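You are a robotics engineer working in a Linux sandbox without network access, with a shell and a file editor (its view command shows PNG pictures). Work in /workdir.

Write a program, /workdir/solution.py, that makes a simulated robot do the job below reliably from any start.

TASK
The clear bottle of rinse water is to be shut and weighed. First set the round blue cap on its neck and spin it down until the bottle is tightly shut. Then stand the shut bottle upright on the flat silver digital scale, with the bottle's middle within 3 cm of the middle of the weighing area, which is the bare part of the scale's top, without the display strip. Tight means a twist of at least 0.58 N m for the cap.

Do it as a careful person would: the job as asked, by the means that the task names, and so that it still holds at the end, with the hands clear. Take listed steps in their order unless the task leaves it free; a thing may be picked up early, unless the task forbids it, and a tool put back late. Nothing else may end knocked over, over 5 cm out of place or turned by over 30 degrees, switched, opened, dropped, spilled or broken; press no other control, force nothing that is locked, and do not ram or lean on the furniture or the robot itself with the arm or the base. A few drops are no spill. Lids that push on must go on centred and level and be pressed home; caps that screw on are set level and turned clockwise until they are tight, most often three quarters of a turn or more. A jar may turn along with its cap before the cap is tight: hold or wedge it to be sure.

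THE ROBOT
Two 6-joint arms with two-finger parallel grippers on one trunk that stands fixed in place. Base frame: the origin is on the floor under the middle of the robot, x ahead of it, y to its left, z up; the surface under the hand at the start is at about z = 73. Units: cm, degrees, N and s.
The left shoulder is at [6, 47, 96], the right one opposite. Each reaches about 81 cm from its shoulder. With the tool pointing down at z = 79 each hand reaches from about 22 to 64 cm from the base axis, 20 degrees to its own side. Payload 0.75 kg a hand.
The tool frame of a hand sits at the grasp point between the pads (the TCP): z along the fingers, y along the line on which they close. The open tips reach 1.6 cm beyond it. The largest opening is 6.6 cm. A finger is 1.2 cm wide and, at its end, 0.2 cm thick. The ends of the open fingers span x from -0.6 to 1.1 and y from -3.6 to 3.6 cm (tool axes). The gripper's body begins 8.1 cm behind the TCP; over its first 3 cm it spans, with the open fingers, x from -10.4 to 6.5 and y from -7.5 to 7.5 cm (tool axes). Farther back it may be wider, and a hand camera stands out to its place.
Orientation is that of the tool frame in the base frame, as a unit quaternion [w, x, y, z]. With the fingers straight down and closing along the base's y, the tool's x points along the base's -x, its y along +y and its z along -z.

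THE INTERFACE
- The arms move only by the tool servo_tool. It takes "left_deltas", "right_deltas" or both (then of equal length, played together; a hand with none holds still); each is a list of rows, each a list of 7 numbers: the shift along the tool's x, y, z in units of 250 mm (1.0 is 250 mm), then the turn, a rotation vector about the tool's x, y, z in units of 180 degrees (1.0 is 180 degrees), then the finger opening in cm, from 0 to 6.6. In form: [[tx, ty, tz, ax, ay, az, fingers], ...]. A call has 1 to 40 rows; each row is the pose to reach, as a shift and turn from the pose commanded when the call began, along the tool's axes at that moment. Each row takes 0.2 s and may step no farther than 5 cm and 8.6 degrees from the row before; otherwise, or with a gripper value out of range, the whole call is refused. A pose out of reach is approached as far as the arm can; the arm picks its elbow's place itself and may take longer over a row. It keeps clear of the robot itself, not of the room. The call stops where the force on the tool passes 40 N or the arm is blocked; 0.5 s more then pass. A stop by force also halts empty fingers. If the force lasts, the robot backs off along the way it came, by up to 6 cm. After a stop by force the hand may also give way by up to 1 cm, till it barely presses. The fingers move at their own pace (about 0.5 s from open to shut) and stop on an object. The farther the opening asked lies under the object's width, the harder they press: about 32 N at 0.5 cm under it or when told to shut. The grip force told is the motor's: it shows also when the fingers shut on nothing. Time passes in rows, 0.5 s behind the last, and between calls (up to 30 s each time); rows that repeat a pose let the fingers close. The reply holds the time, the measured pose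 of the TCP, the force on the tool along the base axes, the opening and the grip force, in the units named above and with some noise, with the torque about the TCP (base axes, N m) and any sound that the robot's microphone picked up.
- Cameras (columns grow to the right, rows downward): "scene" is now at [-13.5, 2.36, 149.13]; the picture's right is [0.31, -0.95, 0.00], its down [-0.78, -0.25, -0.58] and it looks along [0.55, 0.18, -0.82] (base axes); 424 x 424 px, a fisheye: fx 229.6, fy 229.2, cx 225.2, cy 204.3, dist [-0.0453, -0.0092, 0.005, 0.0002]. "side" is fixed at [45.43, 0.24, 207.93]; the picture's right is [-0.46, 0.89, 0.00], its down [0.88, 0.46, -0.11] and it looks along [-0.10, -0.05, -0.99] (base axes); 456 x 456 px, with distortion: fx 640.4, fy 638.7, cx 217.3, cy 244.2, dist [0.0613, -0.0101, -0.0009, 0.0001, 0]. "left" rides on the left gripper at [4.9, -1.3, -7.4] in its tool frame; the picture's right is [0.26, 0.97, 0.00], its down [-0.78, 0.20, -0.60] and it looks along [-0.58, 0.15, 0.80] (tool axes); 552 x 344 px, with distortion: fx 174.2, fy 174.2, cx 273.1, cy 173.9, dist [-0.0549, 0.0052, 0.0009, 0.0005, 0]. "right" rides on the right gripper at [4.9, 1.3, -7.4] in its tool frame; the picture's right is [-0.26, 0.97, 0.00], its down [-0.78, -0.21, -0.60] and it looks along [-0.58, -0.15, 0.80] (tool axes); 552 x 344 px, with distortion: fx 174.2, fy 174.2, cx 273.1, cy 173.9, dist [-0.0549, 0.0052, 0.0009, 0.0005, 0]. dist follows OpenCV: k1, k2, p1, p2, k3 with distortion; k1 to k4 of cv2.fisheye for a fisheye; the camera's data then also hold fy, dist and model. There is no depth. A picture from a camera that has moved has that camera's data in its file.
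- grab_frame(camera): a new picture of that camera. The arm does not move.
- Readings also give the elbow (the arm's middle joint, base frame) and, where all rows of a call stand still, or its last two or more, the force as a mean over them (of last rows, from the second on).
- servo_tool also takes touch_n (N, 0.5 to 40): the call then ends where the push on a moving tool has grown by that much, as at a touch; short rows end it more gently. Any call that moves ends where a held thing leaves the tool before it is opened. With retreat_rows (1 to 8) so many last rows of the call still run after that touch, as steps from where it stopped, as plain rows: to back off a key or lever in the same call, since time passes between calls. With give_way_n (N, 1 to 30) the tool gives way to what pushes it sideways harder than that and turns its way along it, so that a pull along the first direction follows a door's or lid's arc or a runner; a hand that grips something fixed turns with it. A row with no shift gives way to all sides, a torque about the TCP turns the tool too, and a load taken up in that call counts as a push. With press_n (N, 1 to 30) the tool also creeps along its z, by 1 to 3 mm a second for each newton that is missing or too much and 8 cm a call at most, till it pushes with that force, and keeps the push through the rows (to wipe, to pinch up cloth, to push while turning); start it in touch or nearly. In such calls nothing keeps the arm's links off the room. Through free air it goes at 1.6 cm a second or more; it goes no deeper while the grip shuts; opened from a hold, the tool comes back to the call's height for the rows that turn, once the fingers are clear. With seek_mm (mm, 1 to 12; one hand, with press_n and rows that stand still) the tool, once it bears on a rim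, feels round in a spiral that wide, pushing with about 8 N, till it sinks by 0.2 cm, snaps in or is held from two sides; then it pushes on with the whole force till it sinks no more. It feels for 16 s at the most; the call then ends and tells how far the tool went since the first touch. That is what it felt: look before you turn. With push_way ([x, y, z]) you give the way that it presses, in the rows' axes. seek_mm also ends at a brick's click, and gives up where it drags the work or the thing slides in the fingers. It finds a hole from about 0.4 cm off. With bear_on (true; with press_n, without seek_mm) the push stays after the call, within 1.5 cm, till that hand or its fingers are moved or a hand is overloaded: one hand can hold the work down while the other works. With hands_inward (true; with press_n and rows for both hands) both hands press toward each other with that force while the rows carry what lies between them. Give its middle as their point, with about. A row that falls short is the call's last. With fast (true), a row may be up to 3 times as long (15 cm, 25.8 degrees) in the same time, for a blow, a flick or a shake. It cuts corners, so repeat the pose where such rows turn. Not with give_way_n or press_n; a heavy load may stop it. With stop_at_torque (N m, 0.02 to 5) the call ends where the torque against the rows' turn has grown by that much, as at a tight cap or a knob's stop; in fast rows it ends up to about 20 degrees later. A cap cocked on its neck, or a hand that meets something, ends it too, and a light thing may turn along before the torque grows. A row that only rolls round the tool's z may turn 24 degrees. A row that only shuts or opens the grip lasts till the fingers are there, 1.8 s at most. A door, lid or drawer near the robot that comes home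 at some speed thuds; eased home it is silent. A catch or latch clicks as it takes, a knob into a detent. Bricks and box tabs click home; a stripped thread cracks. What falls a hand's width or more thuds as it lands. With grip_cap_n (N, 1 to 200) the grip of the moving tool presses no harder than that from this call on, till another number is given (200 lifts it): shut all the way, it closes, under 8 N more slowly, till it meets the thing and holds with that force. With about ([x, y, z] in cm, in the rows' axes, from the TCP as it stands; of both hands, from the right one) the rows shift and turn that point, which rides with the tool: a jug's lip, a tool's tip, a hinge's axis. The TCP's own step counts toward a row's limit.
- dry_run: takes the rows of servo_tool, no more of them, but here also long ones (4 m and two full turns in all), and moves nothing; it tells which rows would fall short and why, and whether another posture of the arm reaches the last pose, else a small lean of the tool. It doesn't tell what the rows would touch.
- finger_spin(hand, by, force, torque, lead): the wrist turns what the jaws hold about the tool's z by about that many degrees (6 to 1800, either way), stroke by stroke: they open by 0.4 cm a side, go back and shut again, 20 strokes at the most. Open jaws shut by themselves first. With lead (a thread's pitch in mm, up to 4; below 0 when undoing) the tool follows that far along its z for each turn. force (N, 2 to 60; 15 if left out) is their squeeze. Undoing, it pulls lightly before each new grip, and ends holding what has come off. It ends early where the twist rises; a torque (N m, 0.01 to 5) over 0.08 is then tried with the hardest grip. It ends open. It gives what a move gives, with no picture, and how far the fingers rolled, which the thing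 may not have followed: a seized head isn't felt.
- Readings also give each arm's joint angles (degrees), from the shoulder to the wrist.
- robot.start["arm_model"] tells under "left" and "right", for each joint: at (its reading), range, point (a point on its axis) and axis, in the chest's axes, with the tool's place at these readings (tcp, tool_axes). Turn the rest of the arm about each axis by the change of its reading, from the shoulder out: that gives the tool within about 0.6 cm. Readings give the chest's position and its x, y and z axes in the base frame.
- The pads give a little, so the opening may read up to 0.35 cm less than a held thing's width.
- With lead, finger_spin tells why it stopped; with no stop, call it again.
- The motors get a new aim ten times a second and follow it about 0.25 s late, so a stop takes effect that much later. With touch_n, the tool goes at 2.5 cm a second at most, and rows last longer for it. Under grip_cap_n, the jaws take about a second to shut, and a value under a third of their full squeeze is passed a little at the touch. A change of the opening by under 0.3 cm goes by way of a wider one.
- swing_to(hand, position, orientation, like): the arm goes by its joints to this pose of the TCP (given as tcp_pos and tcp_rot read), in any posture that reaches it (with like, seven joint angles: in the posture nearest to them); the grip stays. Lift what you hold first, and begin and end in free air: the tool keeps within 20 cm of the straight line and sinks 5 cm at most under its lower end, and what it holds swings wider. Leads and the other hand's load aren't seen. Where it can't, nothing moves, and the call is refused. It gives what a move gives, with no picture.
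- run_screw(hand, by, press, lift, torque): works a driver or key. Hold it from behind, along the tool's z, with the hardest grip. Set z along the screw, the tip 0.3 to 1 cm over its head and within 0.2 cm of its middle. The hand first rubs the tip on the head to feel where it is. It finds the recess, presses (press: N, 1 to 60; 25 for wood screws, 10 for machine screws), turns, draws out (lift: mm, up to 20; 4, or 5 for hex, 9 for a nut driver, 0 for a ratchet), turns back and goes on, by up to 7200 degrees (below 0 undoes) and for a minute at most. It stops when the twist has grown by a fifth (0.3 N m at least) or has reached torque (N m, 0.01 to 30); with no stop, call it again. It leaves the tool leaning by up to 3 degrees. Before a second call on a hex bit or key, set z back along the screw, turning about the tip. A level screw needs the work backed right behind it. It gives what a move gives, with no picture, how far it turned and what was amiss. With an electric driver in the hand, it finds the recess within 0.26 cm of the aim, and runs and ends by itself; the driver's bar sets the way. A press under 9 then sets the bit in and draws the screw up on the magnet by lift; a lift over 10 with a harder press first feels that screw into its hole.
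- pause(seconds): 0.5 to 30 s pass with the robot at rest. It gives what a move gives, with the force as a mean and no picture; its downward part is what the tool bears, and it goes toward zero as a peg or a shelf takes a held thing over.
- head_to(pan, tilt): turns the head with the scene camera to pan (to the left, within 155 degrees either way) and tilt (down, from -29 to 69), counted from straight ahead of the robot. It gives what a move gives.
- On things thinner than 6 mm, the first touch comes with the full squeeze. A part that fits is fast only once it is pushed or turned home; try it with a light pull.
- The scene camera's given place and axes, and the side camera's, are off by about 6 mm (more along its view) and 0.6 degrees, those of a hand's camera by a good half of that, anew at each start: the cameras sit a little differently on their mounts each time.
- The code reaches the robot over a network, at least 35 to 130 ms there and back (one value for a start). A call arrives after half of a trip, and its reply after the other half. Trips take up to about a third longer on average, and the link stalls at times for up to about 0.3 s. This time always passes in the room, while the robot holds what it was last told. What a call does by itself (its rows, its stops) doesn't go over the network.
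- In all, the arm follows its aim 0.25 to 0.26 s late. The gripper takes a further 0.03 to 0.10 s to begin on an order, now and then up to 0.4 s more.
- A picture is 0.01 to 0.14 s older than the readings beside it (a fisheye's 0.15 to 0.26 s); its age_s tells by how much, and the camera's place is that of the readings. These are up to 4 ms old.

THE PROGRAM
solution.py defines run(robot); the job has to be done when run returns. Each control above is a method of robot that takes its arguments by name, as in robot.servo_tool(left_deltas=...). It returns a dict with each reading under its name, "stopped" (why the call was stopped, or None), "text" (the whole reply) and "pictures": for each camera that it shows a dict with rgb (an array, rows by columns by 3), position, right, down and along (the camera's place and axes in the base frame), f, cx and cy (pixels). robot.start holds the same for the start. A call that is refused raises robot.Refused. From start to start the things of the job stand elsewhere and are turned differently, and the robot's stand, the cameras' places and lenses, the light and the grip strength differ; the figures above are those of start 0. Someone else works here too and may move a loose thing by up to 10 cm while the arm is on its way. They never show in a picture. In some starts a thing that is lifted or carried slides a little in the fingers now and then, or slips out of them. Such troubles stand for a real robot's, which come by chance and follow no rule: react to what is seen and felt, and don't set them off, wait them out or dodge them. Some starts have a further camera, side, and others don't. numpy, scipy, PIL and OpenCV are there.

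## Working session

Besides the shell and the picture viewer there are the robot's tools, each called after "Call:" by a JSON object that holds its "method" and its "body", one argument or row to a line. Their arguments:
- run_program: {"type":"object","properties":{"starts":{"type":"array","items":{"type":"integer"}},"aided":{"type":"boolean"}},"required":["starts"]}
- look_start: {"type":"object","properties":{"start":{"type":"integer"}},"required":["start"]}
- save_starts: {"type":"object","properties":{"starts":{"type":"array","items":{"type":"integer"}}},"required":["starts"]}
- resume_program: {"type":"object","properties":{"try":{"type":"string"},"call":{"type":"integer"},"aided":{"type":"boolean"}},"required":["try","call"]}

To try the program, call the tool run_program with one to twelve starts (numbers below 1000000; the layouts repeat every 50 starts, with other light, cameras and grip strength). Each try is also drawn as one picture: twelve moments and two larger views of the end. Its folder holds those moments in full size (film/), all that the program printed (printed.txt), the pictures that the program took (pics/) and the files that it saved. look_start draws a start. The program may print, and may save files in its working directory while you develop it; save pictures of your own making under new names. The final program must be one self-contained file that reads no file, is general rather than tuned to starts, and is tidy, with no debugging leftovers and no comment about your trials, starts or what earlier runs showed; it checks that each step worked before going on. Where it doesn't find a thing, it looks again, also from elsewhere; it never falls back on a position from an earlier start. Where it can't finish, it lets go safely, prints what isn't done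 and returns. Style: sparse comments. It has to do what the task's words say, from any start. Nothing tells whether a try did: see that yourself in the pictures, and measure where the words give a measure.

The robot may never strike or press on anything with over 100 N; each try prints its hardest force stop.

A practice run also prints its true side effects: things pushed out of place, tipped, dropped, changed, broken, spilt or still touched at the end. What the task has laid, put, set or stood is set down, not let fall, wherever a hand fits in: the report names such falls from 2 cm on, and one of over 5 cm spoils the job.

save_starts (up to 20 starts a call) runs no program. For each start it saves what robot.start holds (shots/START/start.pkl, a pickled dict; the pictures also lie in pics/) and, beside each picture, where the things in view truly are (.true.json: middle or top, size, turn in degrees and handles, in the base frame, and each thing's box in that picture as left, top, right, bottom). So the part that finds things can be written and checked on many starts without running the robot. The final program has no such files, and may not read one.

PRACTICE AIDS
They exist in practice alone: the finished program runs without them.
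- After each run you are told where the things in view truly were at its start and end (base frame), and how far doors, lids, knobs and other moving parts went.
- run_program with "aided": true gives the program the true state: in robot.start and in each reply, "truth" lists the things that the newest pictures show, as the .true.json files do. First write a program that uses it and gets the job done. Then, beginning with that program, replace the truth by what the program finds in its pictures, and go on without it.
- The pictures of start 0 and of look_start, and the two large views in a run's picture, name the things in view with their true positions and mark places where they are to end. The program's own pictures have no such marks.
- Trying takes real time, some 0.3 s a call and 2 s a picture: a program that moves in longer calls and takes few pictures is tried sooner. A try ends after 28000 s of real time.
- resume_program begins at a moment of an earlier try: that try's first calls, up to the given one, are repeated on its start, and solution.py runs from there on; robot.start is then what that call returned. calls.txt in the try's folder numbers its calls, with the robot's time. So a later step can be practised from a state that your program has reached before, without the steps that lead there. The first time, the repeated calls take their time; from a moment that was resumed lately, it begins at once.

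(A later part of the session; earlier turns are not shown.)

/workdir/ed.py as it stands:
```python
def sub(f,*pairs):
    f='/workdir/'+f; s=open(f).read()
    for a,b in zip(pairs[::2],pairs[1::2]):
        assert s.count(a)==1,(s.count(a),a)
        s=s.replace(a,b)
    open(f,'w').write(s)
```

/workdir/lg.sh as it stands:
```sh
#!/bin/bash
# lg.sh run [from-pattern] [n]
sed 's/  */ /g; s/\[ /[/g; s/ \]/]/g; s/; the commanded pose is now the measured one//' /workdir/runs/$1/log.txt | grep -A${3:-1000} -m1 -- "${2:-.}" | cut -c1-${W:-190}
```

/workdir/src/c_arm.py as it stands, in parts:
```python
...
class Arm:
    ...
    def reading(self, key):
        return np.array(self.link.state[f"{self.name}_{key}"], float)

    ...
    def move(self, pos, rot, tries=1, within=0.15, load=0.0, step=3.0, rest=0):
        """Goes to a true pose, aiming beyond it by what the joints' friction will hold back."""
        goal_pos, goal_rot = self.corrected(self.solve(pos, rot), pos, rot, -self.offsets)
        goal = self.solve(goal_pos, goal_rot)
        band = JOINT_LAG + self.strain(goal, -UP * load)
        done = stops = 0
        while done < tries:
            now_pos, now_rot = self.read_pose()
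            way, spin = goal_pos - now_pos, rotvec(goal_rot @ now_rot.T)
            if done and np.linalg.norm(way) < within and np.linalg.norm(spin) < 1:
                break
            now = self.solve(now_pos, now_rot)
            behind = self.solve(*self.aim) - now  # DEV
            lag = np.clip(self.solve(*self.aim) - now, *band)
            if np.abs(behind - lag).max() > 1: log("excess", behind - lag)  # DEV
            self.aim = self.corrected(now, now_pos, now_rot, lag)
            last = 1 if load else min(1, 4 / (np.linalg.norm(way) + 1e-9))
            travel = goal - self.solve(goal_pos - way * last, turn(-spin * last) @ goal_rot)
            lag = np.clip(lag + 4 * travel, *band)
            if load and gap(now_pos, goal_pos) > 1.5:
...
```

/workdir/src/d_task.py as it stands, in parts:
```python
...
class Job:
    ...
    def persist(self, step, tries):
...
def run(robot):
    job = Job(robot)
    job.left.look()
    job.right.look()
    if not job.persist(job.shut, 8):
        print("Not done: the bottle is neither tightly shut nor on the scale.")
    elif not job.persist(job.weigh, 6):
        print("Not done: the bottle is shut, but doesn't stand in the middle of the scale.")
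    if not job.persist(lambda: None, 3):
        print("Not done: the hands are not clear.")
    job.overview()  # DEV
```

```bash
cd /workdir; W=170 ./lg.sh 032_start41 "off centre" 400 | grep -v -E "^(note|see|scale|move|margins)" | cut -c1-150 | head -130
```

```text
off centre [-8.24 25.01 11.1] [-7.91 25.19 11.1]
 #210 t314.2 r [34.62 4.15 91.77] j6 -5.3 F [-8.9, -16.6, 0.5] Mz -0.01 w 6.6 0.1 | 6.56 0.03 -3.3 
#211 pic right T[34.7, 4.0, 85.9] y-97.0 t0 T[34.7, 4.0, 79.8] y104.0 t0
 #212 t316.4 r [34.59 4.18 89.15] j6 -4.9 F [1.4, 0.8, 5.9] Mz 0.0 w 6.6 0.1 | 6.56 0.05 -3.0 
 #213 t318.2 r [34.49 4.07 86.03] j6 -4.9 F [1.1, 3.0, 5.8] Mz 0.02 w 6.6 0.1 | 6.56 0.03 -2.9 
 #214 t319.8 r [34.68 4.28 86.29] j6 -5.2 F [-5.2, -9.3, -3.6] Mz -0.01 w 6.6 0.0 | 6.56 0.0 -1.8 
 #215 t321.3 r [34.73 4.29 86.31] j6 -5.4 F [-2.3, -4.4, 0.2] Mz -0.01 w 4.54 30.9 | 6.56 -0.03 -2.4 
 #216 t322.9 r [34.75 4.33 86.84] j6 -5.9 F [3.1, 6.9, -12.6] Mz -0.04 w 4.54 31.0 | 6.56 0.01 -2.0 
 #217 t323.6 r [34.84 4.19 87.4] j6 -4.9 F [12.4, 22.3, -9.2] Mz -0.03 w 4.54 31.3 | 6.56 0.02 -3.0 
#218 pic right T[34.9, 3.8, 86.9] y-97.0 t0 T[34.9, 3.8, 80.9] y104.0 t0
slid -0.04 1.0
 #219 t325.2 r [34.89 4.13 87.45] j6 -5.0 F [8.6, 17.2, -9.3] Mz 0.02 w 4.54 30.8 | 6.56 0.01 -1.2 
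 #220 t326.2 r [35.03 3.77 87.4] j6 -5.2 F [11.3, 23.0, -8.8] Mz 0.04 w 4.54 31.1 | 6.56 0.0 -2.0 
 #221 t327.2 r [35.83 1.69 87.52] j6 -5.4 F [11.7, 21.4, -8.7] Mz -0.03 w 4.54 31.4 | 6.56 0.04 -2.4 
 #222 t328.1 r [36.61 -0.71 87.73] j6 -5.8 F [11.2, 19.6, -8.6] Mz -0.01 w 4.54 30.9 | 6.56 -0.01 -1.7 
 #223 t329.7 r [37.37 -2.92 88.71] j6 -6.0 F [6.4, 11.1, 1.0] Mz 0.03 w 4.5 30.7 | 6.56 -0.01 -2.4 
 #224 t330.7 r [37.64 -4.02 88.74] j6 -6.6 F [9.5, 16.5, -0.6] Mz 0.01 w 4.5 31.5 | 6.56 0.0 -2.6 
 #225 t331.9 r [37.62 -4.07 88.71] j6 -5.2 F [6.8, 10.8, 7.8] Mz -0.11 w 4.5 31.3 | 6.56 0.03 -0.8 
excess [0. 1.09 0.23 0. 0. 0.]
 #226 t332.6 r [37.61 -4.07 88.71] j6 -5.4 F [5.4, 9.7, 14.4] Mz -0.08 w 4.5 31.3 | 6.56 0.0 -2.7 
excess [-0.15 1.17 0.05 0.22 0.5 -0.08]
 #227 t333.4 r [37.64 -4.13 88.71] j6 -6.1 F [2.5, 5.1, 19.4] Mz -0.11 w 4.5 30.6 | 6.56 0.03 -2.4 
#228 pic right T[37.7, -4.4, 85.9] y-104.0 t1 T[37.6, -4.3, 79.8] y97.0 t1
slid 2.27 1.0
TROUBLE the bottle has slid in the fingers
#229 pic left T[37.7, -4.4, 85.9] y-104.0 t1 T[37.6, -4.3, 79.8] y97.0 t1
#230 pic right T[37.7, -4.4, 85.9] y-104.0 t1 T[37.6, -4.3, 79.8] y97.0 t1
#231 pic scene T[37.7, -4.4, 85.9] y-104.0 t1 T[37.6, -4.3, 79.8] y97.0 t1
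 #232 t335.5 r [37.65 -4.1 88.7] j6 -6.0 F [4.0, 10.1, 26.1] Mz 0.0 w 4.5 30.8 | 6.56 0.02 -2.7 
 #233 t336.5 r [37.22 -5.28 85.83] j6 -6.1 F [0.9, 1.5, 4.6] Mz 0.01 w 6.6 0.0 | 6.56 0.01 -1.5 
 #234 t337.7 r [36.75 -5.91 87.34] j6 -5.9 F [0.0, -1.1, -9.7] Mz 0.01 w 6.6 0.0 | 6.56 0.0 -1.1 
excess [0.02 -2.25 -0.72 -0.09 0. 0.]
 #235 t339.3 r [36.36 -6.65 94.78] j6 -5.5 F [2.1, 1.6, -8.3] Mz 0.04 w 6.6 0.2 | 6.56 0.02 -1.2 
 #236 t341.8 r [37.88 -36.28 97.07] j6 -5.5 F [12.3, 5.6, -0.1] Mz -0.02 w 6.6 0.1 | 6.56 0.0 -1.4 
#237 pic scene T[37.6, -4.3, 85.9] y-104.0 t0 T[37.6, -4.3, 79.8] y97.0 t0
 #238 t345.4 r [36.73 -5.73 97.78] j6 -5.5 F [-10.3, -16.3, -5.7] Mz 0.01 w 6.6 0.1 | 6.56 0.04 -0.9 
#239 pic right T[37.6, -4.3, 85.9] y-104.0 t0 T[37.6, -4.3, 79.8] y97.0 t0
off centre [-5.2 16.64 11.1] [-4.83 16.89 11.1]
 #240 t348.5 r [37.51 -4.28 91.6] j6 -4.8 F [3.3, 2.6, 5.6] Mz -0.01 w 6.6 0.1 | 6.56 0.01 -1.3 
#241 pic right T[37.6, -4.3, 85.9] y-104.0 t0 T[37.6, -4.3, 79.8] y97.0 t0
 #242 t350.0 r [37.52 -4.13 89.4] j6 -5.4 F [0.3, 3.5, 6.0] Mz 0.0 w 6.6 0.1 | 6.56 -0.04 -1.0 
 #243 t352.0 r [37.6 -4.19 86.08] j6 -5.1 F [1.7, 2.9, 5.6] Mz 0.03 w 6.6 0.1 | 6.56 0.01 -0.2 
 #244 t353.2 r [37.74 -4.11 86.29] j6 -5.1 F [-3.6, -3.4, -0.8] Mz 0.0 w 6.6 0.0 | 6.56 -0.01 -0.8 
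 #245 t354.6 r [37.74 -4.09 86.29] j6 -5.2 F [-1.3, -1.4, 0.3] Mz -0.02 w 4.56 31.1 | 6.56 0.04 -0.9 
 #246 t356.2 r [37.83 -3.95 87.19] j6 -5.4 F [5.2, 8.0, -11.7] Mz -0.06 w 4.56 31.3 | 6.56 0.01 -0.4 
#247 pic right T[37.8, -4.2, 86.8] y-104.0 t0 T[37.8, -4.2, 80.7] y98.0 t0
slid -0.12 1.0
 #248 t357.8 r [37.94 -4.53 87.59] j6 -5.2 F [12.5, 18.2, -8.5] Mz 0.03 w 4.56 30.7 | 6.56 0.02 -1.5 
#249 pic right T[37.9, -4.8, 87.1] y-104.0 t1 T[38.0, -4.8, 81.1] y97.0 t1
slid -0.08 1.0
 #250 t359.8 r [38.02 -4.53 89.48] j6 -5.3 F [-0.2, 2.0, -13.8] Mz 0.0 w 4.56 31.6 | 6.56 0.0 -1.0 
#251 pic right T[38.0, -4.8, 89.1] y-105.0 t0 T[38.0, -4.7, 83.0] y97.0 t0
slid -0.13 1.0
 #252 t361.4 r [38.15 -4.57 89.62] j6 -5.5 F [12.7, 18.2, -6.8] Mz 0.01 w 4.56 31.4 | 6.56 0.02 -0.9 
 #253 t362.4 r [38.34 -5. 89.6] j6 -5.7 F [12.2, 17.7, -8.1] Mz 0.01 w 4.56 30.6 | 6.56 0.03 -0.5 
 #254 t363.8 r [39.49 -6.93 90.57] j6 -5.4 F [11.6, 13.7, -1.5] Mz -0.03 w 0.0 24.5 | 6.56 0.03 -1.6 
 #255 t364.6 r [39.5 -7.14 90.49] j6 -5.4 F [-4.9, -8.8, -2.8] Mz 0.0 w 0.0 24.5 | 6.56 -0.02 1.9 stopped in row 1 (right hand): the held thing left t
TROUBLE the right arm stopped in row 1 (right hand): the held thing left the tool
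#256 pic left T[38.6, -5.9, 85.9] y-107.0 t0 T[38.6, -5.9, 79.8] y94.0 t0
#257 pic right T[38.6, -5.9, 85.9] y-107.0 t0 T[38.6, -5.9, 79.8] y94.0 t0
#258 pic scene T[38.6, -5.9, 85.9] y-107.0 t0 T[38.6, -5.9, 79.8] y94.0 t0
 #259 t366.0 r [39.58 -6.77 94.39] j6 -5.6 F [0.7, 0.4, -9.3] Mz 0.0 w 0.0 24.3 | 6.56 0.0 1.9 
 #260 t367.1 r [39.63 -6.77 94.48] j6 -5.6 F [3.0, 4.7, -5.7] Mz -0.02 w 6.56 0.0 | 6.56 -0.02 1.6 
 #261 t369.7 r [38.02 -35.89 97.23] j6 -5.8 F [13.0, 4.8, -0.2] Mz -0.02 w 6.56 0.0 | 6.56 0.0 0.2 
#262 pic scene T[38.6, -5.9, 85.9] y-107.0 t0 T[38.6, -5.9, 79.8] y94.0 t0
 #263 t373.3 r [38.18 -6.39 98.42] j6 -5.2 F [-11.9, -16.3, -5.6] Mz 0.05 w 6.56 0.0 | 6.56 -0.04 1.2 
#264 pic right T[38.6, -5.9, 85.9] y-107.0 t0 T[38.6, -5.9, 79.8] y94.0 t0
off centre [-4.29 15.06 11.1] [-3.92 15.18 11.1]
 #265 t375.9 r [38.46 -5.79 91.59] j6 -5.2 F [11.2, 17.0, -1.2] Mz -0.01 w 6.56 0.1 | 6.56 0.02 1.4 
#266 pic right T[38.6, -5.9, 85.9] y-107.0 t0 T[38.6, -5.9, 79.8] y94.0 t0
 #267 t378.1 r [38.49 -5.83 89.41] j6 -5.4 F [-1.3, 0.1, 5.0] Mz 0.01 w 6.56 0.0 | 6.56 -0.02 0.9 
 #268 t379.9 r [38.66 -5.73 86.31] j6 -5.3 F [2.0, 2.2, 6.2] Mz -0.05 w 6.56 0.0 | 6.56 -0.02 -0.4 
 #269 t381.4 r [38.67 -5.74 86.24] j6 -5.5 F [-0.9, -2.8, 5.8] Mz 0.0 w 4.52 30.9 | 6.56 0.0 -0.4 
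 #270 t382.9 r [38.57 -5.9 86.57] j6 -5.4 F [-0.1, 1.3, -14.2] Mz 0.06 w 4.52 30.9 | 6.56 0.02 -0.6 
 #271 t383.7 r [38.81 -5.61 87.6] j6 -5.9 F [12.1, 17.7, -8.3] Mz -0.05 w 4.52 31.1 | 6.56 0.04 0.9 
#272 pic right T[38.9, -5.8, 87.2] y-107.0 t1 T[38.8, -5.8, 81.2] y94.0 t1
slid -0.14 0.99
 #273 t385.1 r [38.64 -5.94 87.29] j6 -5.6 F [11.9, 14.7, -9.9] Mz 0.01 w 4.52 30.7 | 6.56 0.01 0.4 
#274 pic right T[38.7, -6.2, 87.0] y-107.0 t0 T[38.7, -6.2, 80.9] y94.0 t0
slid -0.16 0.99
 #275 t387.0 r [38.5 -5.81 89.24] j6 -5.3 F [5.1, 6.8, -12.1] Mz 0.02 w 4.52 30.2 | 6.56 0.03 0.2 
#276 pic right T[38.6, -6.1, 89.0] y-107.0 t1 T[38.5, -6.1, 82.9] y94.0 t1
slid -0.19 0.99
 #277 t388.4 r [38.45 -5.95 89.1] j6 -5.3 F [12.8, 16.8, -7.7] Mz -0.05 w 4.52 30.6 | 6.56 0.03 0.0 
 #278 t389.4 r [38.98 -7.27 89.05] j6 -5.4 F [12.9, 16.8, -7.6] Mz -0.06 w 4.52 31.0 | 6.56 -0.01 0.5 
 #279 t390.3 r [39.99 -9.81 89.16] j6 -5.4 F [11.6, 15.5, -8.1] Mz -0.04 w 4.52 31.2 | 6.56 -0.02 -0.9 
 #280 t391.3 r [40.87 -12.34 89.19] j6 -5.5 F [13.2, 15.3, -7.5] Mz 0.07 w 4.52 31.0 | 6.56 0.01 -0.2 
 #281 t392.3 r [41.51 -14.79 89.25] j6 -5.5 F [13.2, 13.9, -8.2] Mz 0.01 w 4.52 30.8 | 6.56 0.01 -0.1 
 #282 t393.3 r [42.07 -17.37 89.38] j6 -5.5 F [13.1, 11.6, -8.3] Mz 0.03 w 4.52 30.5 | 6.56 -0.03 0.4 
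 #283 t394.5 r [42.4 -19.87 89.42] j6 -5.5 F [10.9, 8.7, -8.7] Mz 0.01 w 4.52 31.2 | 6.56 -0.02 0.5 
 #284 t395.4 r [42.55 -21.13 89.38] j6 -5.7 F [14.1, 11.8, -8.1] Mz -0.01 w 4.52 31.3 | 6.56 0.0 -0.2 
#285 pic right T[42.6, -21.4, 89.0] y-123.0 t0 T[42.6, -21.4, 82.9] y78.0 t0
slid -0.18 0.97
#286 pic scene T[42.6, -21.4, 89.0] y-123.0 t0 T[42.6, -21.4, 82.9] y78.0 t0
#287 pic right T[42.6, -21.4, 89.0] y-123.0 t0 T[42.6, -21.4, 82.9] y78.0 t0
 #288 t399.8 r [42.3 -21.25 88.07] j6 -5.9 F [3.9, 2.2, 7.1] Mz -0.1 w 4.52 31.2 | 6.56 0.0 0.3 
 #289 t400.8 r [42.38 -21.32 88.07] j6 -5.6 F [-4.7, -4.0, 2.2] Mz 0.0 w 6.6 0.1 | 6.56 0.03 -0.6 
 #290 t402.0 r [42.22 -21.34 92.09] j6 -5.6 F [0.3, 1.6, -8.8] Mz 0.05 w 6.6 0.1 | 6.56 -0.01 0.5 
 #291 t402.8 r [41.2 -22.1 94.69] j6 -5.8 F [11.8, 9.0, -2.1] Mz 0.02 w 6.6 0.1 | 6.56 0.03 0.0 
 #292 t404.5 r [37.85 -36.17 96.75] j6 -5.1 F [12.3, 5.3, -1.2] Mz 0.01 w 6.6 0.1 | 6.56 -0.01 0.5 
#293 pic scene T[42.4, -21.5, 87.7] y-123.0 t0 T[42.4, -21.5, 81.6] y78.0 t0
 #294 t407.2 r [41.88 -22.04 99.76] j6 -5.1 F [-11.1, -9.9, -6.0] Mz 0.04 w 6.6 0.1 | 6.56 0.02 0.6 
#295 pic right T[42.4, -21.5, 87.7] y-123.0 t0 T[42.4, -21.5, 81.6] y78.0 t0
off centre [-0.5 -0.34 12.9] [0.08 -0.61 12.9]
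 #296 t409.6 r [37.85 -36.2 96.79] j6 -5.0 F [12.9, 6.2, 1.8] Mz -0.06 w 6.6 0.0 | 6.56 0.01 -0.8 
#297 pic scene T[42.4, -21.5, 87.7] y-123.0 t0 T[42.4, -21.5, 81.6] y78.0 t0
```

```bash
cd /workdir; python3 - <<'E'
from ed import sub
sub('src/c_arm.py',
"""            if done and np.linalg.norm(way) < within and np.linalg.norm(spin) < 1:
                break
""","""            arrived = np.linalg.norm(way) < within and np.linalg.norm(spin) < 1
            grounded = load and way[2] < 0 and self.reading("force")[2] > 6
            if done and (arrived or grounded):
                break
""")
sub('src/d_task.py',"job.persist(job.shut, 8)","job.persist(job.shut, 12)","job.persist(job.weigh, 6)","job.persist(job.weigh, 12)")
E
./build.sh; python3 rep.py 032 | cut -c1-260
```

```text
== 032_start5 hold 6.57 29.5; on 86.49; 428.7 [0. 0.52 0.65 0.84 0.92 1.01] rw 6.54; slid -0.46 0.85 off centre [0.67 0.29 12.9] [0.11 -0.41 12.9]
== 032_start8 SLIP#56; 
   !!  #56 t76.1 l [51.23 3.65 88.99] j6 -1.6 F  the left arm stopped in row 2 (left hand): the held thing left the tool; the commanded pose is now the ['T[40.1, 30.3, 74.3] y-61.0 t0 T[53.0, 3.5, 79.8] y168.0 t0']
   ; SWING#116; hold 6.57 32.3; tilt 5.19; on 86.48; 414.4 [0. 0.61 0.68 0.83 0.95 1.04] rw 6.56 off centre [-0.75 -0.37 12.9] [-0.25 -0.01 12.9]
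== 032_start10 hold 6.57 26.6; tilt -6.23; on 86.75; 414.3 [0. 0.61 0.82 0.89 1.] rw 6.57; SWING#121; slid -1.14 0.69; slid -1.09 0.68; slid -1.14 0.65; slid -1.02 0.61 off centre [-0.11 0.14 12.9] [-0.06 -0.17 12.9]
== 032_start24 hold 6.57 32.6; on 86.45; 430.6 [0. 0.62 0.72 0.82 0.93 1.1] rw 6.54 off centre [-0.12 0.03 12.9] [0.43 -0.26 12.9]
== 032_start38 hold 6.55 31.5; on 86.49; 431.1 [0. 0.53 0.64 0.78 0.91 0.88 0.85 0.8 0.64 0.86 0.98 1.08] rw 6.44; slid -0.72 0.81; slid -0.88 0.74; slid -0.79 0.78; slid -0.84 0.76 off centre [-0.68 0.19 12.9] [-0.09 -0.02 12.9]
== 032_start41 SLIP#43; 
   !!  #43 t53.5 r [38.63 -0.02 89.] j6 -4.8 F [ the right arm stopped in row 2 (right hand): the held thing left the tool; the commanded pose is now t ['T[34.6, 29.7, 76.9] y-71.0 t1 T[39.4, -1.5, 79.8] y102.0 t0']
   ; SLIP#80; 
   !!  #80 t105.2 r [37.12 1.74 88.83] j6 -5.3 F the right arm stopped in row 1 (right hand): the held thing left the tool; the commanded pose is now t ['T[34.4, 29.7, 76.9] y-70.0 t0 T[37.5, 1.4, 79.8] y100.0 t0']
   ; hold 6.56 30.0; tilt -10.61; on 87.1; 470.1 [0. 0.59 0.71 0.82 0.98 1.08] rw 6.56; slid 2.27 1.0; 
   !! #228 pic right T[37.7, -4.4, 85.9] y-104.0 the bottle has slid in the fingers ['T[37.7, -4.4, 85.9] y-104.0 t1 T[37.6, -4.3, 79.8] y97.0 t1']
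   ; SLIP#255; 
   !!  #255 t364.6 r [39.5 -7.14 90.49] j6 -5.4  the right arm stopped in row 1 (right hand): the held thing left the tool; the commanded pose is now t ['T[38.6, -5.9, 85.9] y-107.0 t0 T[38.6, -5.9, 79.8] y94.0 t0']
    off centre [-0.5 -0.34 12.9] [0.08 -0.61 12.9]
== 032_start43 hold 6.58 31.9; on 86.47; 429.3 [0. 0.66 0.63 0.86 0.83 0.95 1.02] rw 6.55 off centre [-0.76 0.23 12.9] [0.34 0.24 12.9]
== 032_start44 hold 6.59 32.0; tilt 4.74; on 88.03; tilt 4.71; on 86.53; 428.0 [0. 0.55 0.78 0.87 0.98] rw 6.55 off centre [-0.68 0.3 12.9] [0.18 0. 12.9]
== 032_start47 hold 6.49 30.6; tilt 4.12; on 86.48; 427.5 [0. 0.48 0.64 0.73 0.78 0.86 1.09] rw 6.46; slid -0.71 0.68; slid -0.73 0.66; slid -0.66 0.65; slid -0.73 0.68 off centre [-0.2 -0.37 12.9] [0.47 -0.19 12.9]
== 032_start858 hold 6.55 31.8; tilt -8.51; on 86.75; 413.3 [0. 0.53 0.64 0.76 0.91 1.01] rw 6.55 off centre [-0.49 0.08 12.9] [0.05 -0.23 12.9]
== 032_start1572 SLIP#52; 
   !!  #52 t76.6 l [44.6 7.92 89.48] j6 2.9 F [- the left arm stopped in row 2 (left hand): the held thing left the tool; the commanded pose is now the ['T[46.7, 30.3, 74.3] y-60.0 t0 T[45.7, 7.6, 79.8] y-21.0 t0']
   ; hold 6.57 28.8; on 86.48; 416.1 [0. 0.57 0.8 0.84 0.96 1.05] rw 6.57; slid -0.75 0.74; slid -0.77 0.89; slid -0.77 0.8; slid -0.81 0.8; SWING#226 off centre [-1.91 0.43 12.9] [0.3 -0.87 12.9]
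== 032_start1885 hold 6.56 29.9; on 87.96; on 86.48; 427.8 [0. 0.58 0.67 0.67 0.65 0.74 0.83 0.88 0.9 0.96] rw 6.48 off centre [0.93 -0.64 12.9] [0.41 0.16 12.9]
```

Call:
{"method": "run_program", "body": {
  "starts": [41,43,44,8,1572,858,1885,49],
  "aided": true
}}

```text
start 41: the program ran to its end; ended at 252 s after 165 calls; force stops 0; side effects: none; picture: runs/033_start41/film.png
truly, at the start (base frame, cm): lab bottle middle [41.2, -3.9, 79.8], turned 97.0 degrees; digital scale pan top [43.0, -21.0, 74.8], turned -90.0 degrees; cap middle [34.0, 13.0, 74.3], turned -90.0 degrees; digital scale tare button middle [32.6, -26.5, 74.9], slid to -0.0 (shut 0.0, open 0.2); glass tube middle [58.7, -3.6, 78.8], turned -90.0 degrees; glass tube middle [70.3, 7.4, 101.0], turned -90.0 degrees; glass tube middle [70.3, 10.2, 101.0], turned -90.0 degrees; glass tube middle [70.3, 4.5, 101.0], turned -90.0 degrees; glass tube middle [70.3, 1.7, 101.0], turned -90.0 degrees; glass tube middle [70.3, -1.1, 101.0], turned -90.0 degrees; digital scale middle [41.2, -21.0, 73.9], turned -90.0 degrees; hex key middle [57.7, 10.0, 73.2], turned -70.0 degrees; glass tube middle [70.3, -4.0, 101.0], turned -90.0 degrees; glass tube middle [58.7, -10.8, 78.8], turned -90.0 degrees; glass tube middle [70.3, -6.8, 101.0], turned -90.0 degrees; blue tube stand middle [58.7, -11.0, 75.5], turned -90.0 degrees
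truly, at the end (base frame, cm): lab bottle middle [42.7, -21.2, 81.6], turned 82.0 degrees; cap middle [42.7, -21.2, 87.7], turned 79.0 degrees; digital scale tare button middle [32.6, -26.5, 74.9], slid to -0.0 (shut 0.0, open 0.2); digital scale middle [41.2, -21.0, 73.9], turned -90.0 degrees; pipette comb middle [55.0, 54.0, 81.5], turned -90.0 degrees; reject pot middle [60.2, -35.0, 77.3], turned -90.0 degrees; reset button middle [55.0, -55.0, 79.8], slid to -0.0 (shut 0.0, open 0.4); lint-free wipe middle [57.5, 28.7, 73.1], its own corners [[50.2, 36.6, 73.1], [49.8, 21.8, 73.2], [64.5, 21.1, 73.1], [64.9, 35.8, 73.1]], 100% lying open; glass tube middle [70.5, -32.0, 95.5], turned -90.0 degrees; glass tube middle [70.5, -29.2, 95.5], turned -90.0 degrees; glass tube middle [70.5, -26.4, 95.5], turned -90.0 degrees; feed button middle [55.0, -61.0, 79.8], slid to -0.0 (shut 0.0, open 0.4); glass tube middle [70.5, -23.5, 95.5], turned -90.0 degrees; main switch middle [63.2, -55.5, 80.4], turned to 90.0 degrees (shut 0.0, open 90.0); glass tube middle [73.5, -32.0, 95.5], turned -90.0 degrees; glass tube middle [70.5, -20.7, 95.5], turned -90.0 degrees
truly, parts that move: digital scale tare button slides from 0 (shut) to 2 (open) mm: -0 at the start, -0 to -0 on the way, -0 at the end; main switch turns from 0 (shut) to 90 (open) degrees: 90 at the start, 90 to 90 on the way, 90 at the end; far left machine door turns from 0 (shut) to 100 (open) degrees: 0 at the start, 0 to 0 on the way, 0 at the end; reset button slides from 0 (shut) to 4 (open) mm: -0 at the start, -0 to -0 on the way, -0 at the end; feed button slides from 0 (shut) to 4 (open) mm: -0 at the start, -0 to -0 on the way, -0 at the end

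start 43: the program ran to its end; ended at 240 s after 155 calls; force stops 0; side effects: none; picture: runs/033_start43/film.png
truly, at the start (base frame, cm): lab bottle middle [47.2, -0.8, 79.8], turned -28.0 degrees; digital scale pan top [47.1, -16.0, 74.8], turned -90.0 degrees; digital scale tare button middle [36.7, -21.5, 74.9], slid to -0.0 (shut 0.0, open 0.2); digital scale middle [45.3, -16.0, 73.9], turned -90.0 degrees; cap middle [39.0, 18.0, 74.3], turned -90.0 degrees; glass tube middle [62.8, -5.8, 78.8], turned -90.0 degrees; glass tube middle [62.8, 1.4, 78.8], turned -90.0 degrees; blue tube stand middle [62.8, -6.0, 75.5], turned -90.0 degrees; glass tube middle [75.5, -12.8, 95.5], turned -90.0 degrees; glass tube middle [75.5, -15.7, 95.5], turned -90.0 degrees; glass tube middle [75.5, -10.0, 95.5], turned -90.0 degrees; glass tube middle [75.5, -18.5, 95.5], turned -90.0 degrees; glass tube middle [75.5, -21.3, 95.5], turned -90.0 degrees; glass tube middle [75.3, 15.2, 101.0], turned -90.0 degrees; glass tube middle [75.3, -1.8, 101.0], turned -90.0 degrees; glass tube middle [75.3, 12.4, 101.0], turned -90.0 degrees
truly, at the end (base frame, cm): lab bottle middle [47.2, -15.8, 81.6], turned -37.0 degrees; digital scale pan top [47.1, -16.0, 74.8], turned -90.0 degrees; cap middle [47.2, -15.8, 87.7], turned -125.0 degrees; digital scale tare button middle [36.7, -21.5, 74.9], slid to -0.0 (shut 0.0, open 0.2); digital scale middle [45.3, -16.0, 73.9], turned -90.0 degrees; reject pot middle [64.3, -30.0, 77.3], turned -90.0 degrees; lint-free wipe middle [62.5, 33.7, 73.1], its own corners [[55.2, 41.6, 73.1], [54.8, 26.9, 73.2], [69.5, 26.1, 73.1], [69.9, 40.8, 73.1]], 100% lying open; pipette comb middle [60.0, 59.0,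 81.5], turned -90.0 degrees; swap button middle [60.0, -62.0, 79.8], slid to -0.0 (shut 0.0, open 0.4); glass tube middle [75.5, -27.0, 95.5], turned -90.0 degrees; glass tube middle [75.5, -24.2, 95.5], turned -90.0 degrees; glass tube middle [75.5, -21.3, 95.5], turned -90.0 degrees; hex key middle [61.8, 15.0, 73.2], turned -70.0 degrees; glass tube middle [75.5, -18.5, 95.5], turned -90.0 degrees; glass tube middle [78.6, -27.0, 95.5], turned -90.0 degrees; glass tube middle [78.6, -24.2, 95.5], turned -90.0 degrees
truly, parts that move: digital scale tare button slides from 0 (shut) to 2 (open) mm: -0 at the start, -0 to -0 on the way, -0 at the end; reset button slides from 0 (shut) to 4 (open) mm: -0 at the start, -0 to -0 on the way, -0 at the end; middle left machine door turns from 0 (shut) to 100 (open) degrees: 0 at the start, 0 to 0 on the way, 0 at the end; far left machine door turns from 0 (shut) to 100 (open) degrees: 0 at the start, 0 to 0 on the way, 0 at the end; main switch turns from 0 (shut) to 90 (open) degrees: 90 at the start, 90 to 90 on the way, 90 at the end; swap button slides from 0 (shut) to 4 (open) mm: -0 at the start, -0 to -0 on the way, -0 at the end

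start 44: the program ran to its end; ended at 228 s after 148 calls; force stops 0; side effects: none; picture: runs/033_start44/film.png
truly, at the start (base frame, cm): lab bottle middle [42.5, -3.0, 79.8], turned 23.0 degrees; digital scale pan top [49.1, -21.0, 74.8], turned -90.0 degrees; cap middle [39.0, 13.0, 74.3], turned -90.0 degrees; digital scale tare button middle [38.7, -26.5, 74.9], slid to -0.0 (shut 0.0, open 0.2); digital scale middle [47.3, -21.0, 73.9], turned -90.0 degrees; glass tube middle [64.8, -10.8, 78.8], turned -90.0 degrees; glass tube middle [64.8, -3.6, 78.8], turned -90.0 degrees; hex key middle [63.8, 10.0, 73.2], turned -70.0 degrees; blue tube stand middle [64.8, -11.0, 75.5], turned -90.0 degrees; lint-free wipe middle [62.5, 28.7, 73.1], its own corners [[55.2, 36.6, 73.1], [54.8, 21.9, 73.2], [69.5, 21.1, 73.1], [69.9, 35.8, 73.1]], 100% lying open; glass tube middle [75.3, 10.2, 101.0], turned -90.0 degrees; glass tube middle [75.5, -17.8, 95.5], turned -90.0 degrees; glass tube middle [75.5, -15.0, 95.5], turned -90.0 degrees; glass tube middle [75.5, -20.7, 95.5], turned -90.0 degrees; glass tube middle [75.3, 7.4, 101.0], turned -90.0 degrees; glass tube middle [75.5, -23.5, 95.5], turned -90.0 degrees
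truly, at the end (base frame, cm): lab bottle middle [48.8, -21.1, 81.6], turned 4.0 degrees; digital scale pan top [49.1, -21.0, 74.8], turned -90.0 degrees; cap middle [48.8, -21.1, 87.7], turned -119.0 degrees; digital scale tare button middle [38.7, -26.5, 74.9], slid to -0.0 (shut 0.0, open 0.2); digital scale middle [47.3, -21.0, 73.9], turned -90.0 degrees; pipette comb middle [60.0, 54.0, 81.5], turned -90.0 degrees; reject pot middle [66.3, -35.0, 77.3], turned -90.0 degrees; lint-free wipe middle [62.5, 28.7, 73.1], its own corners [[55.2, 36.6, 73.1], [54.8, 21.9, 73.2], [69.5, 21.1, 73.1], [69.9, 35.8, 73.1]], 100% lying open; feed button middle [60.0, -61.0, 79.8], slid to -0.0 (shut 0.0, open 0.4); glass tube middle [75.5, -32.0, 95.5], turned -90.0 degrees; glass tube middle [75.5, -29.2, 95.5], turned -90.0 degrees; glass tube middle [75.5, -26.3, 95.5], turned -90.0 degrees; glass tube middle [75.5, -23.5, 95.5], turned -90.0 degrees; main switch middle [68.2, -55.5, 80.4], turned to 90.0 degrees (shut 0.0, open 90.0); glass tube middle [75.5, -20.7, 95.5], turned -90.0 degrees; glass tube middle [64.8, -10.8, 78.8], turned -90.0 degrees
truly, parts that move: digital scale tare button slides from 0 (shut) to 2 (open) mm: -0 at the start, -0 to -0 on the way, -0 at the end; main switch turns from 0 (shut) to 90 (open) degrees: 90 at the start, 90 to 90 on the way, 90 at the end; middle left machine door turns from 0 (shut) to 100 (open) degrees: 0 at the start, 0 to 0 on the way, 0 at the end; far left machine door turns from 0 (shut) to 100 (open) degrees: 0 at the start, 0 to 0 on the way, 0 at the end; reset button slides from 0 (shut) to 4 (open) mm: -0 at the start, -0 to -0 on the way, -0 at the end; feed button slides from 0 (shut) to 4 (open) mm: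 -0 at the start, -0 to -0 on the way, -0 at the end

start 8: the program ran to its end; ended at 307 s after 197 calls; force stops 0; side effects: none; picture: runs/033_start8/film.png
truly, at the start (base frame, cm): lab bottle middle [54.2, 3.4, 79.8], turned 169.0 degrees; digital scale pan top [51.4, -26.0, 74.8], turned -90.0 degrees; cap middle [39.0, 8.0, 74.3], turned -90.0 degrees; digital scale tare button middle [41.0, -31.5, 74.9], slid to -0.0 (shut 0.0, open 0.2); digital scale middle [49.6, -26.0, 73.9], turned -90.0 degrees; lint-free wipe middle [62.5, 23.7, 73.1], its own corners [[55.2, 31.6, 73.1], [54.8, 16.9, 73.2], [69.5, 16.1, 73.1], [69.9, 30.8, 73.1]], 100% lying open; glass tube middle [75.3, 5.2, 101.0], turned -90.0 degrees; glass tube middle [67.1, -15.8, 78.8], turned -90.0 degrees; glass tube middle [67.1, -8.6, 78.8], turned -90.0 degrees; glass tube middle [75.3, 2.4, 101.0], turned -90.0 degrees; hex key middle [66.1, 5.0, 73.2], turned -70.0 degrees; glass tube middle [75.3, -0.5, 101.0], turned -90.0 degrees; glass tube middle [75.3, -11.8, 101.0], turned -90.0 degrees; glass tube middle [75.3, -9.0, 101.0], turned -90.0 degrees; glass tube middle [75.3, -6.1, 101.0], turned -90.0 degrees; blue tube stand middle [67.1, -16.0, 75.5], turned -90.0 degrees
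truly, at the end (base frame, cm): lab bottle middle [51.4, -25.5, 81.6], turned 138.0 degrees; digital scale pan top [51.4, -26.0, 74.8], turned -90.0 degrees; cap middle [51.4, -25.5, 87.7], turned -111.0 degrees; digital scale tare button middle [41.0, -31.5, 74.9], slid to -0.0 (shut 0.0, open 0.2); digital scale middle [49.6, -26.0, 73.9], turned -90.0 degrees; pipette comb middle [60.0, 49.0, 81.5], turned -90.0 degrees; reject pot middle [68.5, -40.0, 77.3], turned -90.0 degrees; lint-free wipe middle [62.5, 23.7, 73.1], its own corners [[55.2, 31.6, 73.1], [54.8, 16.9, 73.2], [69.5, 16.1, 73.1], [69.9, 30.8, 73.1]], 100% lying open; glass tube middle [75.5, -37.0, 95.5], turned -90.0 degrees; glass tube middle [75.5, -34.2, 95.5], turned -90.0 degrees; glass tube middle [75.5, -31.3, 95.5], turned -90.0 degrees; glass tube middle [75.5, -28.5, 95.5], turned -90.0 degrees; glass tube middle [75.5, -25.7, 95.5], turned -90.0 degrees; glass tube middle [67.1, -15.8, 78.8], turned -90.0 degrees; glass tube middle [75.5, -22.8, 95.5], turned -90.0 degrees; glass tube middle [78.6, -34.2, 95.5], turned -90.0 degrees
truly, parts that move: digital scale tare button slides from 0 (shut) to 2 (open) mm: -0 at the start, -0 to -0 on the way, -0 at the end; middle left machine door turns from 0 (shut) to 100 (open) degrees: 0 at the start, 0 to 0 on the way, 0 at the end; far left machine door turns from 0 (shut) to 100 (open) degrees: 0 at the start, 0 to 0 on the way, 0 at the end; feed button slides from 0 (shut) to 4 (open) mm: -0 at the start, -0 to -0 on the way, -0 at the end; main switch turns from 0 (shut) to 90 (open) degrees: 90 at the start, 90 to 90 on the way, 90 at the end; reset button slides from 0 (shut) to 4 (open) mm: -0 at the start, -0 to -0 on the way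, -0 at the end
Setback: the left arm stopped in row 14 (left hand): the held thing left the tool; the commanded pose is now the measured one

start 1572: the program ran to its end; ended at 280 s after 166 calls; force stops 0; side effects: none; picture: runs/033_start1572/film.png
truly, at the start (base frame, cm): lab bottle middle [53.2, 7.3, 79.8], turned -13.0 degrees; digital scale pan top [56.1, -16.0, 74.8], turned -90.0 degrees; cap middle [44.0, 18.0, 74.3], turned -90.0 degrees; digital scale tare button middle [45.7, -21.5, 74.9], slid to -0.0 (shut 0.0, open 0.2); digital scale middle [54.3, -16.0, 73.9], turned -90.0 degrees; glass tube middle [80.3, 15.2, 101.0], turned -90.0 degrees; hex key middle [70.8, 15.0, 73.2], turned -70.0 degrees; glass tube middle [80.3, 12.4, 101.0], turned -90.0 degrees; lint-free wipe middle [67.5, 33.7, 73.1], its own corners [[60.2, 41.6, 73.1], [59.8, 26.8, 73.2], [74.5, 26.1, 73.1], [74.9, 40.8, 73.1]], 100% lying open; glass tube middle [80.3, 9.5, 101.0], turned -90.0 degrees; glass tube middle [71.8, 1.4, 78.8], turned -90.0 degrees; glass tube middle [71.8, -5.8, 78.8], turned -90.0 degrees; glass tube middle [80.3, 6.7, 101.0], turned -90.0 degrees
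truly, at the end (base frame, cm): lab bottle middle [55.9, -16.6, 81.6], turned -45.0 degrees; digital scale pan top [56.1, -16.0, 74.8], turned -90.0 degrees; digital scale tare button middle [45.7, -21.5, 74.9], slid to -0.0 (shut 0.0, open 0.2); cap middle [55.9, -16.6, 87.7], turned -92.0 degrees; reset button middle [65.0, -50.0, 79.8], slid to -0.0 (shut 0.0, open 0.4); digital scale middle [54.3, -16.0, 73.9], turned -90.0 degrees; feed button middle [65.0, -56.0, 79.8], slid to -0.0 (shut 0.0, open 0.4); lint-free wipe middle [67.5, 33.7, 73.1], its own corners [[60.2, 41.6, 73.1], [59.8, 26.8, 73.2], [74.5, 26.1, 73.1], [74.9, 40.8, 73.1]], 100% lying open; pipette comb middle [65.0, 59.0, 81.5], turned -90.0 degrees; main switch middle [73.2, -50.5, 80.4], turned to 90.0 degrees (shut 0.0, open 90.0); reject pot middle [73.3, -30.0, 77.3], turned -90.0 degrees; glass tube middle [80.5, -27.0, 95.5], turned -90.0 degrees; glass tube middle [80.5, -24.2, 95.5], turned -90.0 degrees; glass tube middle [80.5, -21.4, 95.5], turned -90.0 degrees
truly, parts that move: digital scale tare button slides from 0 (shut) to 2 (open) mm: -0 at the start, -0 to -0 on the way, -0 at the end; reset button slides from 0 (shut) to 4 (open) mm: -0 at the start, -0 to -0 on the way, -0 at the end; feed button slides from 0 (shut) to 4 (open) mm: -0 at the start, -0 to -0 on the way, -0 at the end; swap button slides from 0 (shut) to 4 (open) mm: -0 at the start, -0 to -0 on the way, -0 at the end; main switch turns from 0 (shut) to 90 (open) degrees: 90 at the start, 90 to 90 on the way, 90 at the end; middle left machine door turns from 0 (shut) to 100 (open) degrees: 0 at the start, 0 to 0 on the way, 0 at the end; far left machine door turns from 0 (shut) to 100 (open) degrees: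 0 at the start, 0 to 0 on the way, 0 at the end

start 858: the program ran to its end; ended at 306 s after 181 calls; force stops 0; side effects: none; picture: runs/033_start858/film.png
truly, at the start (base frame, cm): lab bottle middle [54.2, 3.4, 79.8], turned 169.0 degrees; digital scale pan top [51.4, -26.0, 74.8], turned -90.0 degrees; cap middle [39.0, 8.0, 74.3], turned -90.0 degrees; digital scale tare button middle [41.0, -31.5, 74.9], slid to -0.0 (shut 0.0, open 0.2); digital scale middle [49.6, -26.0, 73.9], turned -90.0 degrees; glass tube middle [75.3, 5.2, 101.0], turned -90.0 degrees; glass tube middle [75.3, 2.4, 101.0], turned -90.0 degrees; lint-free wipe middle [62.5, 23.7, 73.1], its own corners [[55.2, 31.6, 73.1], [54.8, 16.8, 73.2], [69.5, 16.1, 73.1], [69.9, 30.8, 73.1]], 100% lying open; glass tube middle [75.3, -0.5, 101.0], turned -90.0 degrees
truly, at the end (base frame, cm): lab bottle middle [51.2, -26.0, 81.6], turned 122.0 degrees; digital scale pan top [51.4, -26.0, 74.8], turned -90.0 degrees; cap middle [51.2, -26.0, 87.7], turned 172.0 degrees; digital scale tare button middle [41.0, -31.5, 74.9], slid to -0.0 (shut 0.0, open 0.2); digital scale middle [49.6, -26.0, 73.9], turned -90.0 degrees; pipette comb middle [60.0, 49.0, 81.5], turned -90.0 degrees; reject pot middle [68.5, -40.0, 77.3], turned -90.0 degrees; glass tube middle [75.5, -37.0, 95.5], turned -90.0 degrees; lint-free wipe middle [62.5, 23.7, 73.1], its own corners [[55.2, 31.6, 73.1], [54.8, 16.8, 73.2], [69.5, 16.1, 73.1], [69.9, 30.8, 73.1]], 100% lying open; glass tube middle [75.5, -34.2, 95.5], turned -90.0 degrees; glass tube middle [75.5, -31.4, 95.5], turned -90.0 degrees; glass tube middle [75.5, -28.5, 95.5], turned -90.0 degrees; glass tube middle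 [75.5, -25.7, 95.5], turned -90.0 degrees; glass tube middle [67.1, -15.8, 78.8], turned -90.0 degrees; glass tube middle [75.5, -22.8, 95.5], turned -90.0 degrees; glass tube middle [78.6, -34.2, 95.5], turned -90.0 degrees
truly, parts that move: digital scale tare button slides from 0 (shut) to 2 (open) mm: -0 at the start, -0 to -0 on the way, -0 at the end; middle left machine door turns from 0 (shut) to 100 (open) degrees: 0 at the start, 0 to 0 on the way, 0 at the end; far left machine door turns from 0 (shut) to 100 (open) degrees: 0 at the start, 0 to 0 on the way, 0 at the end; main switch turns from 0 (shut) to 90 (open) degrees: 90 at the start, 90 to 90 on the way, 90 at the end; reset button slides from 0 (shut) to 4 (open) mm: -0 at the start, -0 to -0 on the way, -0 at the end

start 1885: the program ran to its end; ended at 276 s after 177 calls; force stops 0; side effects: none; picture: runs/033_start1885/film.png
truly, at the start (base frame, cm): lab bottle middle [48.3, 12.2, 79.8], turned 130.0 degrees; digital scale pan top [44.3, -21.2, 74.8], turned -90.0 degrees; cap middle [39.0, 18.0, 74.3], turned -90.0 degrees; digital scale tare button middle [33.9, -26.7, 74.9], slid to -0.0 (shut 0.0, open 0.2); digital scale middle [42.5, -21.2, 73.9], turned -90.0 degrees; glass tube middle [60.0, -3.8, 78.8], turned -90.0 degrees; glass tube middle [75.3, 15.2, 101.0], turned -90.0 degrees; glass tube middle [60.0, -11.0, 78.8], turned -90.0 degrees; glass tube middle [75.3, 12.4, 101.0], turned -90.0 degrees; glass tube middle [75.3, 9.5, 101.0], turned -90.0 degrees; hex key middle [59.0, 9.8, 73.2], turned -70.0 degrees; glass tube middle [75.3, 6.7, 101.0], turned -90.0 degrees
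truly, at the end (base frame, cm): lab bottle middle [44.3, -20.9, 81.6], turned 83.0 degrees; digital scale pan top [44.3, -21.2, 74.8], turned -90.0 degrees; cap middle [44.3, -20.9, 87.7], turned -99.0 degrees; digital scale tare button middle [33.9, -26.7, 74.9], slid to -0.0 (shut 0.0, open 0.2); digital scale middle [42.5, -21.2, 73.9], turned -90.0 degrees; reject pot middle [61.5, -35.2, 77.3], turned -90.0 degrees; lint-free wipe middle [62.5, 33.7, 73.1], its own corners [[55.2, 41.6, 73.1], [54.8, 26.9, 73.2], [69.5, 26.1, 73.1], [69.9, 40.8, 73.1]], 100% lying open; pipette comb middle [60.0, 59.0, 81.5], turned -90.0 degrees; glass tube middle [60.0, -11.0, 78.8], turned -90.0 degrees; swap button middle [60.0, -62.0, 79.8], slid to -0.0 (shut 0.0, open 0.4); glass tube middle [75.5, -27.0, 95.5], turned -90.0 degrees; glass tube middle [75.5, -24.2, 95.5], turned -90.0 degrees; blue tube stand middle [60.0, -11.2, 75.5], turned -90.0 degrees; glass tube middle [75.5, -21.3, 95.5], turned -90.0 degrees; glass tube middle [75.5, -18.5, 95.5], turned -90.0 degrees; glass tube middle [78.6, -27.0, 95.5], turned -90.0 degrees
truly, parts that move: digital scale tare button slides from 0 (shut) to 2 (open) mm: -0 at the start, -0 to -0 on the way, -0 at the end; main switch turns from 0 (shut) to 90 (open) degrees: 90 at the start, 90 to 90 on the way, 90 at the end; middle left machine door turns from 0 (shut) to 100 (open) degrees: 0 at the start, 0 to 0 on the way, 0 at the end; far left machine door turns from 0 (shut) to 100 (open) degrees: 0 at the start, 0 to 0 on the way, 0 at the end; reset button slides from 0 (shut) to 4 (open) mm: -0 at the start, -0 to -0 on the way, -0 at the end; feed button slides from 0 (shut) to 4 (open) mm: -0 at the start,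 -0 to -0 on the way, -0 at the end; swap button slides from 0 (shut) to 4 (open) mm: -0 at the start, -0 to -0 on the way, -0 at the end

start 49: the program ran to its end; ended at 242 s after 153 calls; force stops 0; side effects: none; picture: runs/033_start49/film.png
truly, at the start (base frame, cm): lab bottle middle [39.7, -13.3, 79.8], turned 140.0 degrees; digital scale pan top [44.3, -31.0, 74.8], turned -90.0 degrees; cap middle [39.0, 8.0, 74.3], turned -90.0 degrees; digital scale tare button middle [33.9, -36.5, 74.9], slid to -0.0 (shut 0.0, open 0.2); digital scale middle [42.5, -31.0, 73.9], turned -90.0 degrees; hex key middle [59.0, 0.0, 73.2], turned -70.0 degrees; glass tube middle [60.0, -13.6, 78.8], turned -90.0 degrees; glass tube middle [60.0, -20.8, 78.8], turned -90.0 degrees; glass tube middle [75.3, 5.2, 101.0], turned -90.0 degrees; glass tube middle [75.3, 2.4, 101.0], turned -90.0 degrees; glass tube middle [75.3, -0.5, 101.0], turned -90.0 degrees; glass tube middle [75.3, -3.3, 101.0], turned -90.0 degrees; blue tube stand middle [60.0, -21.0, 75.5], turned -90.0 degrees; lint-free wipe middle [62.5, 23.7, 73.1], its own corners [[55.2, 31.6, 73.1], [54.8, 16.9, 73.2], [69.5, 16.1, 73.1], [69.9, 30.8, 73.1]], 100% lying open; glass tube middle [75.3, -6.1, 101.0], turned -90.0 degrees; reject pot middle [61.5, -45.0, 77.3], turned -90.0 degrees
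truly, at the end (base frame, cm): lab bottle middle [44.7, -30.5, 81.6], turned 118.0 degrees; digital scale pan top [44.3, -31.0, 74.8], turned -90.0 degrees; cap middle [44.7, -30.5, 87.7], turned -141.0 degrees; digital scale tare button middle [33.9, -36.5, 74.9], slid to -0.0 (shut 0.0, open 0.2); digital scale middle [42.5, -31.0, 73.9], turned -90.0 degrees; pipette comb middle [60.0, 49.0, 81.5], turned -90.0 degrees; glass tube middle [60.0, -20.8, 78.8], turned -90.0 degrees; reject pot middle [61.5, -45.0, 77.3], turned -90.0 degrees; blue tube stand middle [60.0, -21.0, 75.5], turned -90.0 degrees; glass tube middle [60.0, -13.6, 78.8], turned -90.0 degrees; lint-free wipe middle [62.5, 23.7, 73.1], its own corners [[55.2, 31.6, 73.1], [54.8, 16.9, 73.2], [69.5, 16.1, 73.1], [69.9, 30.8, 73.1]], 100% lying open; reset button middle [60.0, -60.0, 79.8], slid to -0.0 (shut 0.0, open 0.4); glass tube middle [75.5, -34.2, 95.5], turned -90.0 degrees; glass tube middle [75.5, -37.0, 95.5], turned -90.0 degrees; glass tube middle [75.5, -31.3, 95.5], turned -90.0 degrees; glass tube middle [75.5, -28.5, 95.5], turned -90.0 degrees
truly, parts that move: digital scale tare button slides from 0 (shut) to 2 (open) mm: -0 at the start, -0 to -0 on the way, -0 at the end; middle left machine door turns from 0 (shut) to 100 (open) degrees: 0 at the start, 0 to 0 on the way, 0 at the end; far left machine door turns from 0 (shut) to 100 (open) degrees: 0 at the start, 0 to 0 on the way, 0 at the end; main switch turns from 0 (shut) to 90 (open) degrees: 90 at the start, 90 to 90 on the way, 90 at the end; reset button slides from 0 (shut) to 4 (open) mm: -0 at the start, -0 to -0 on the way, -0 at the end
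```

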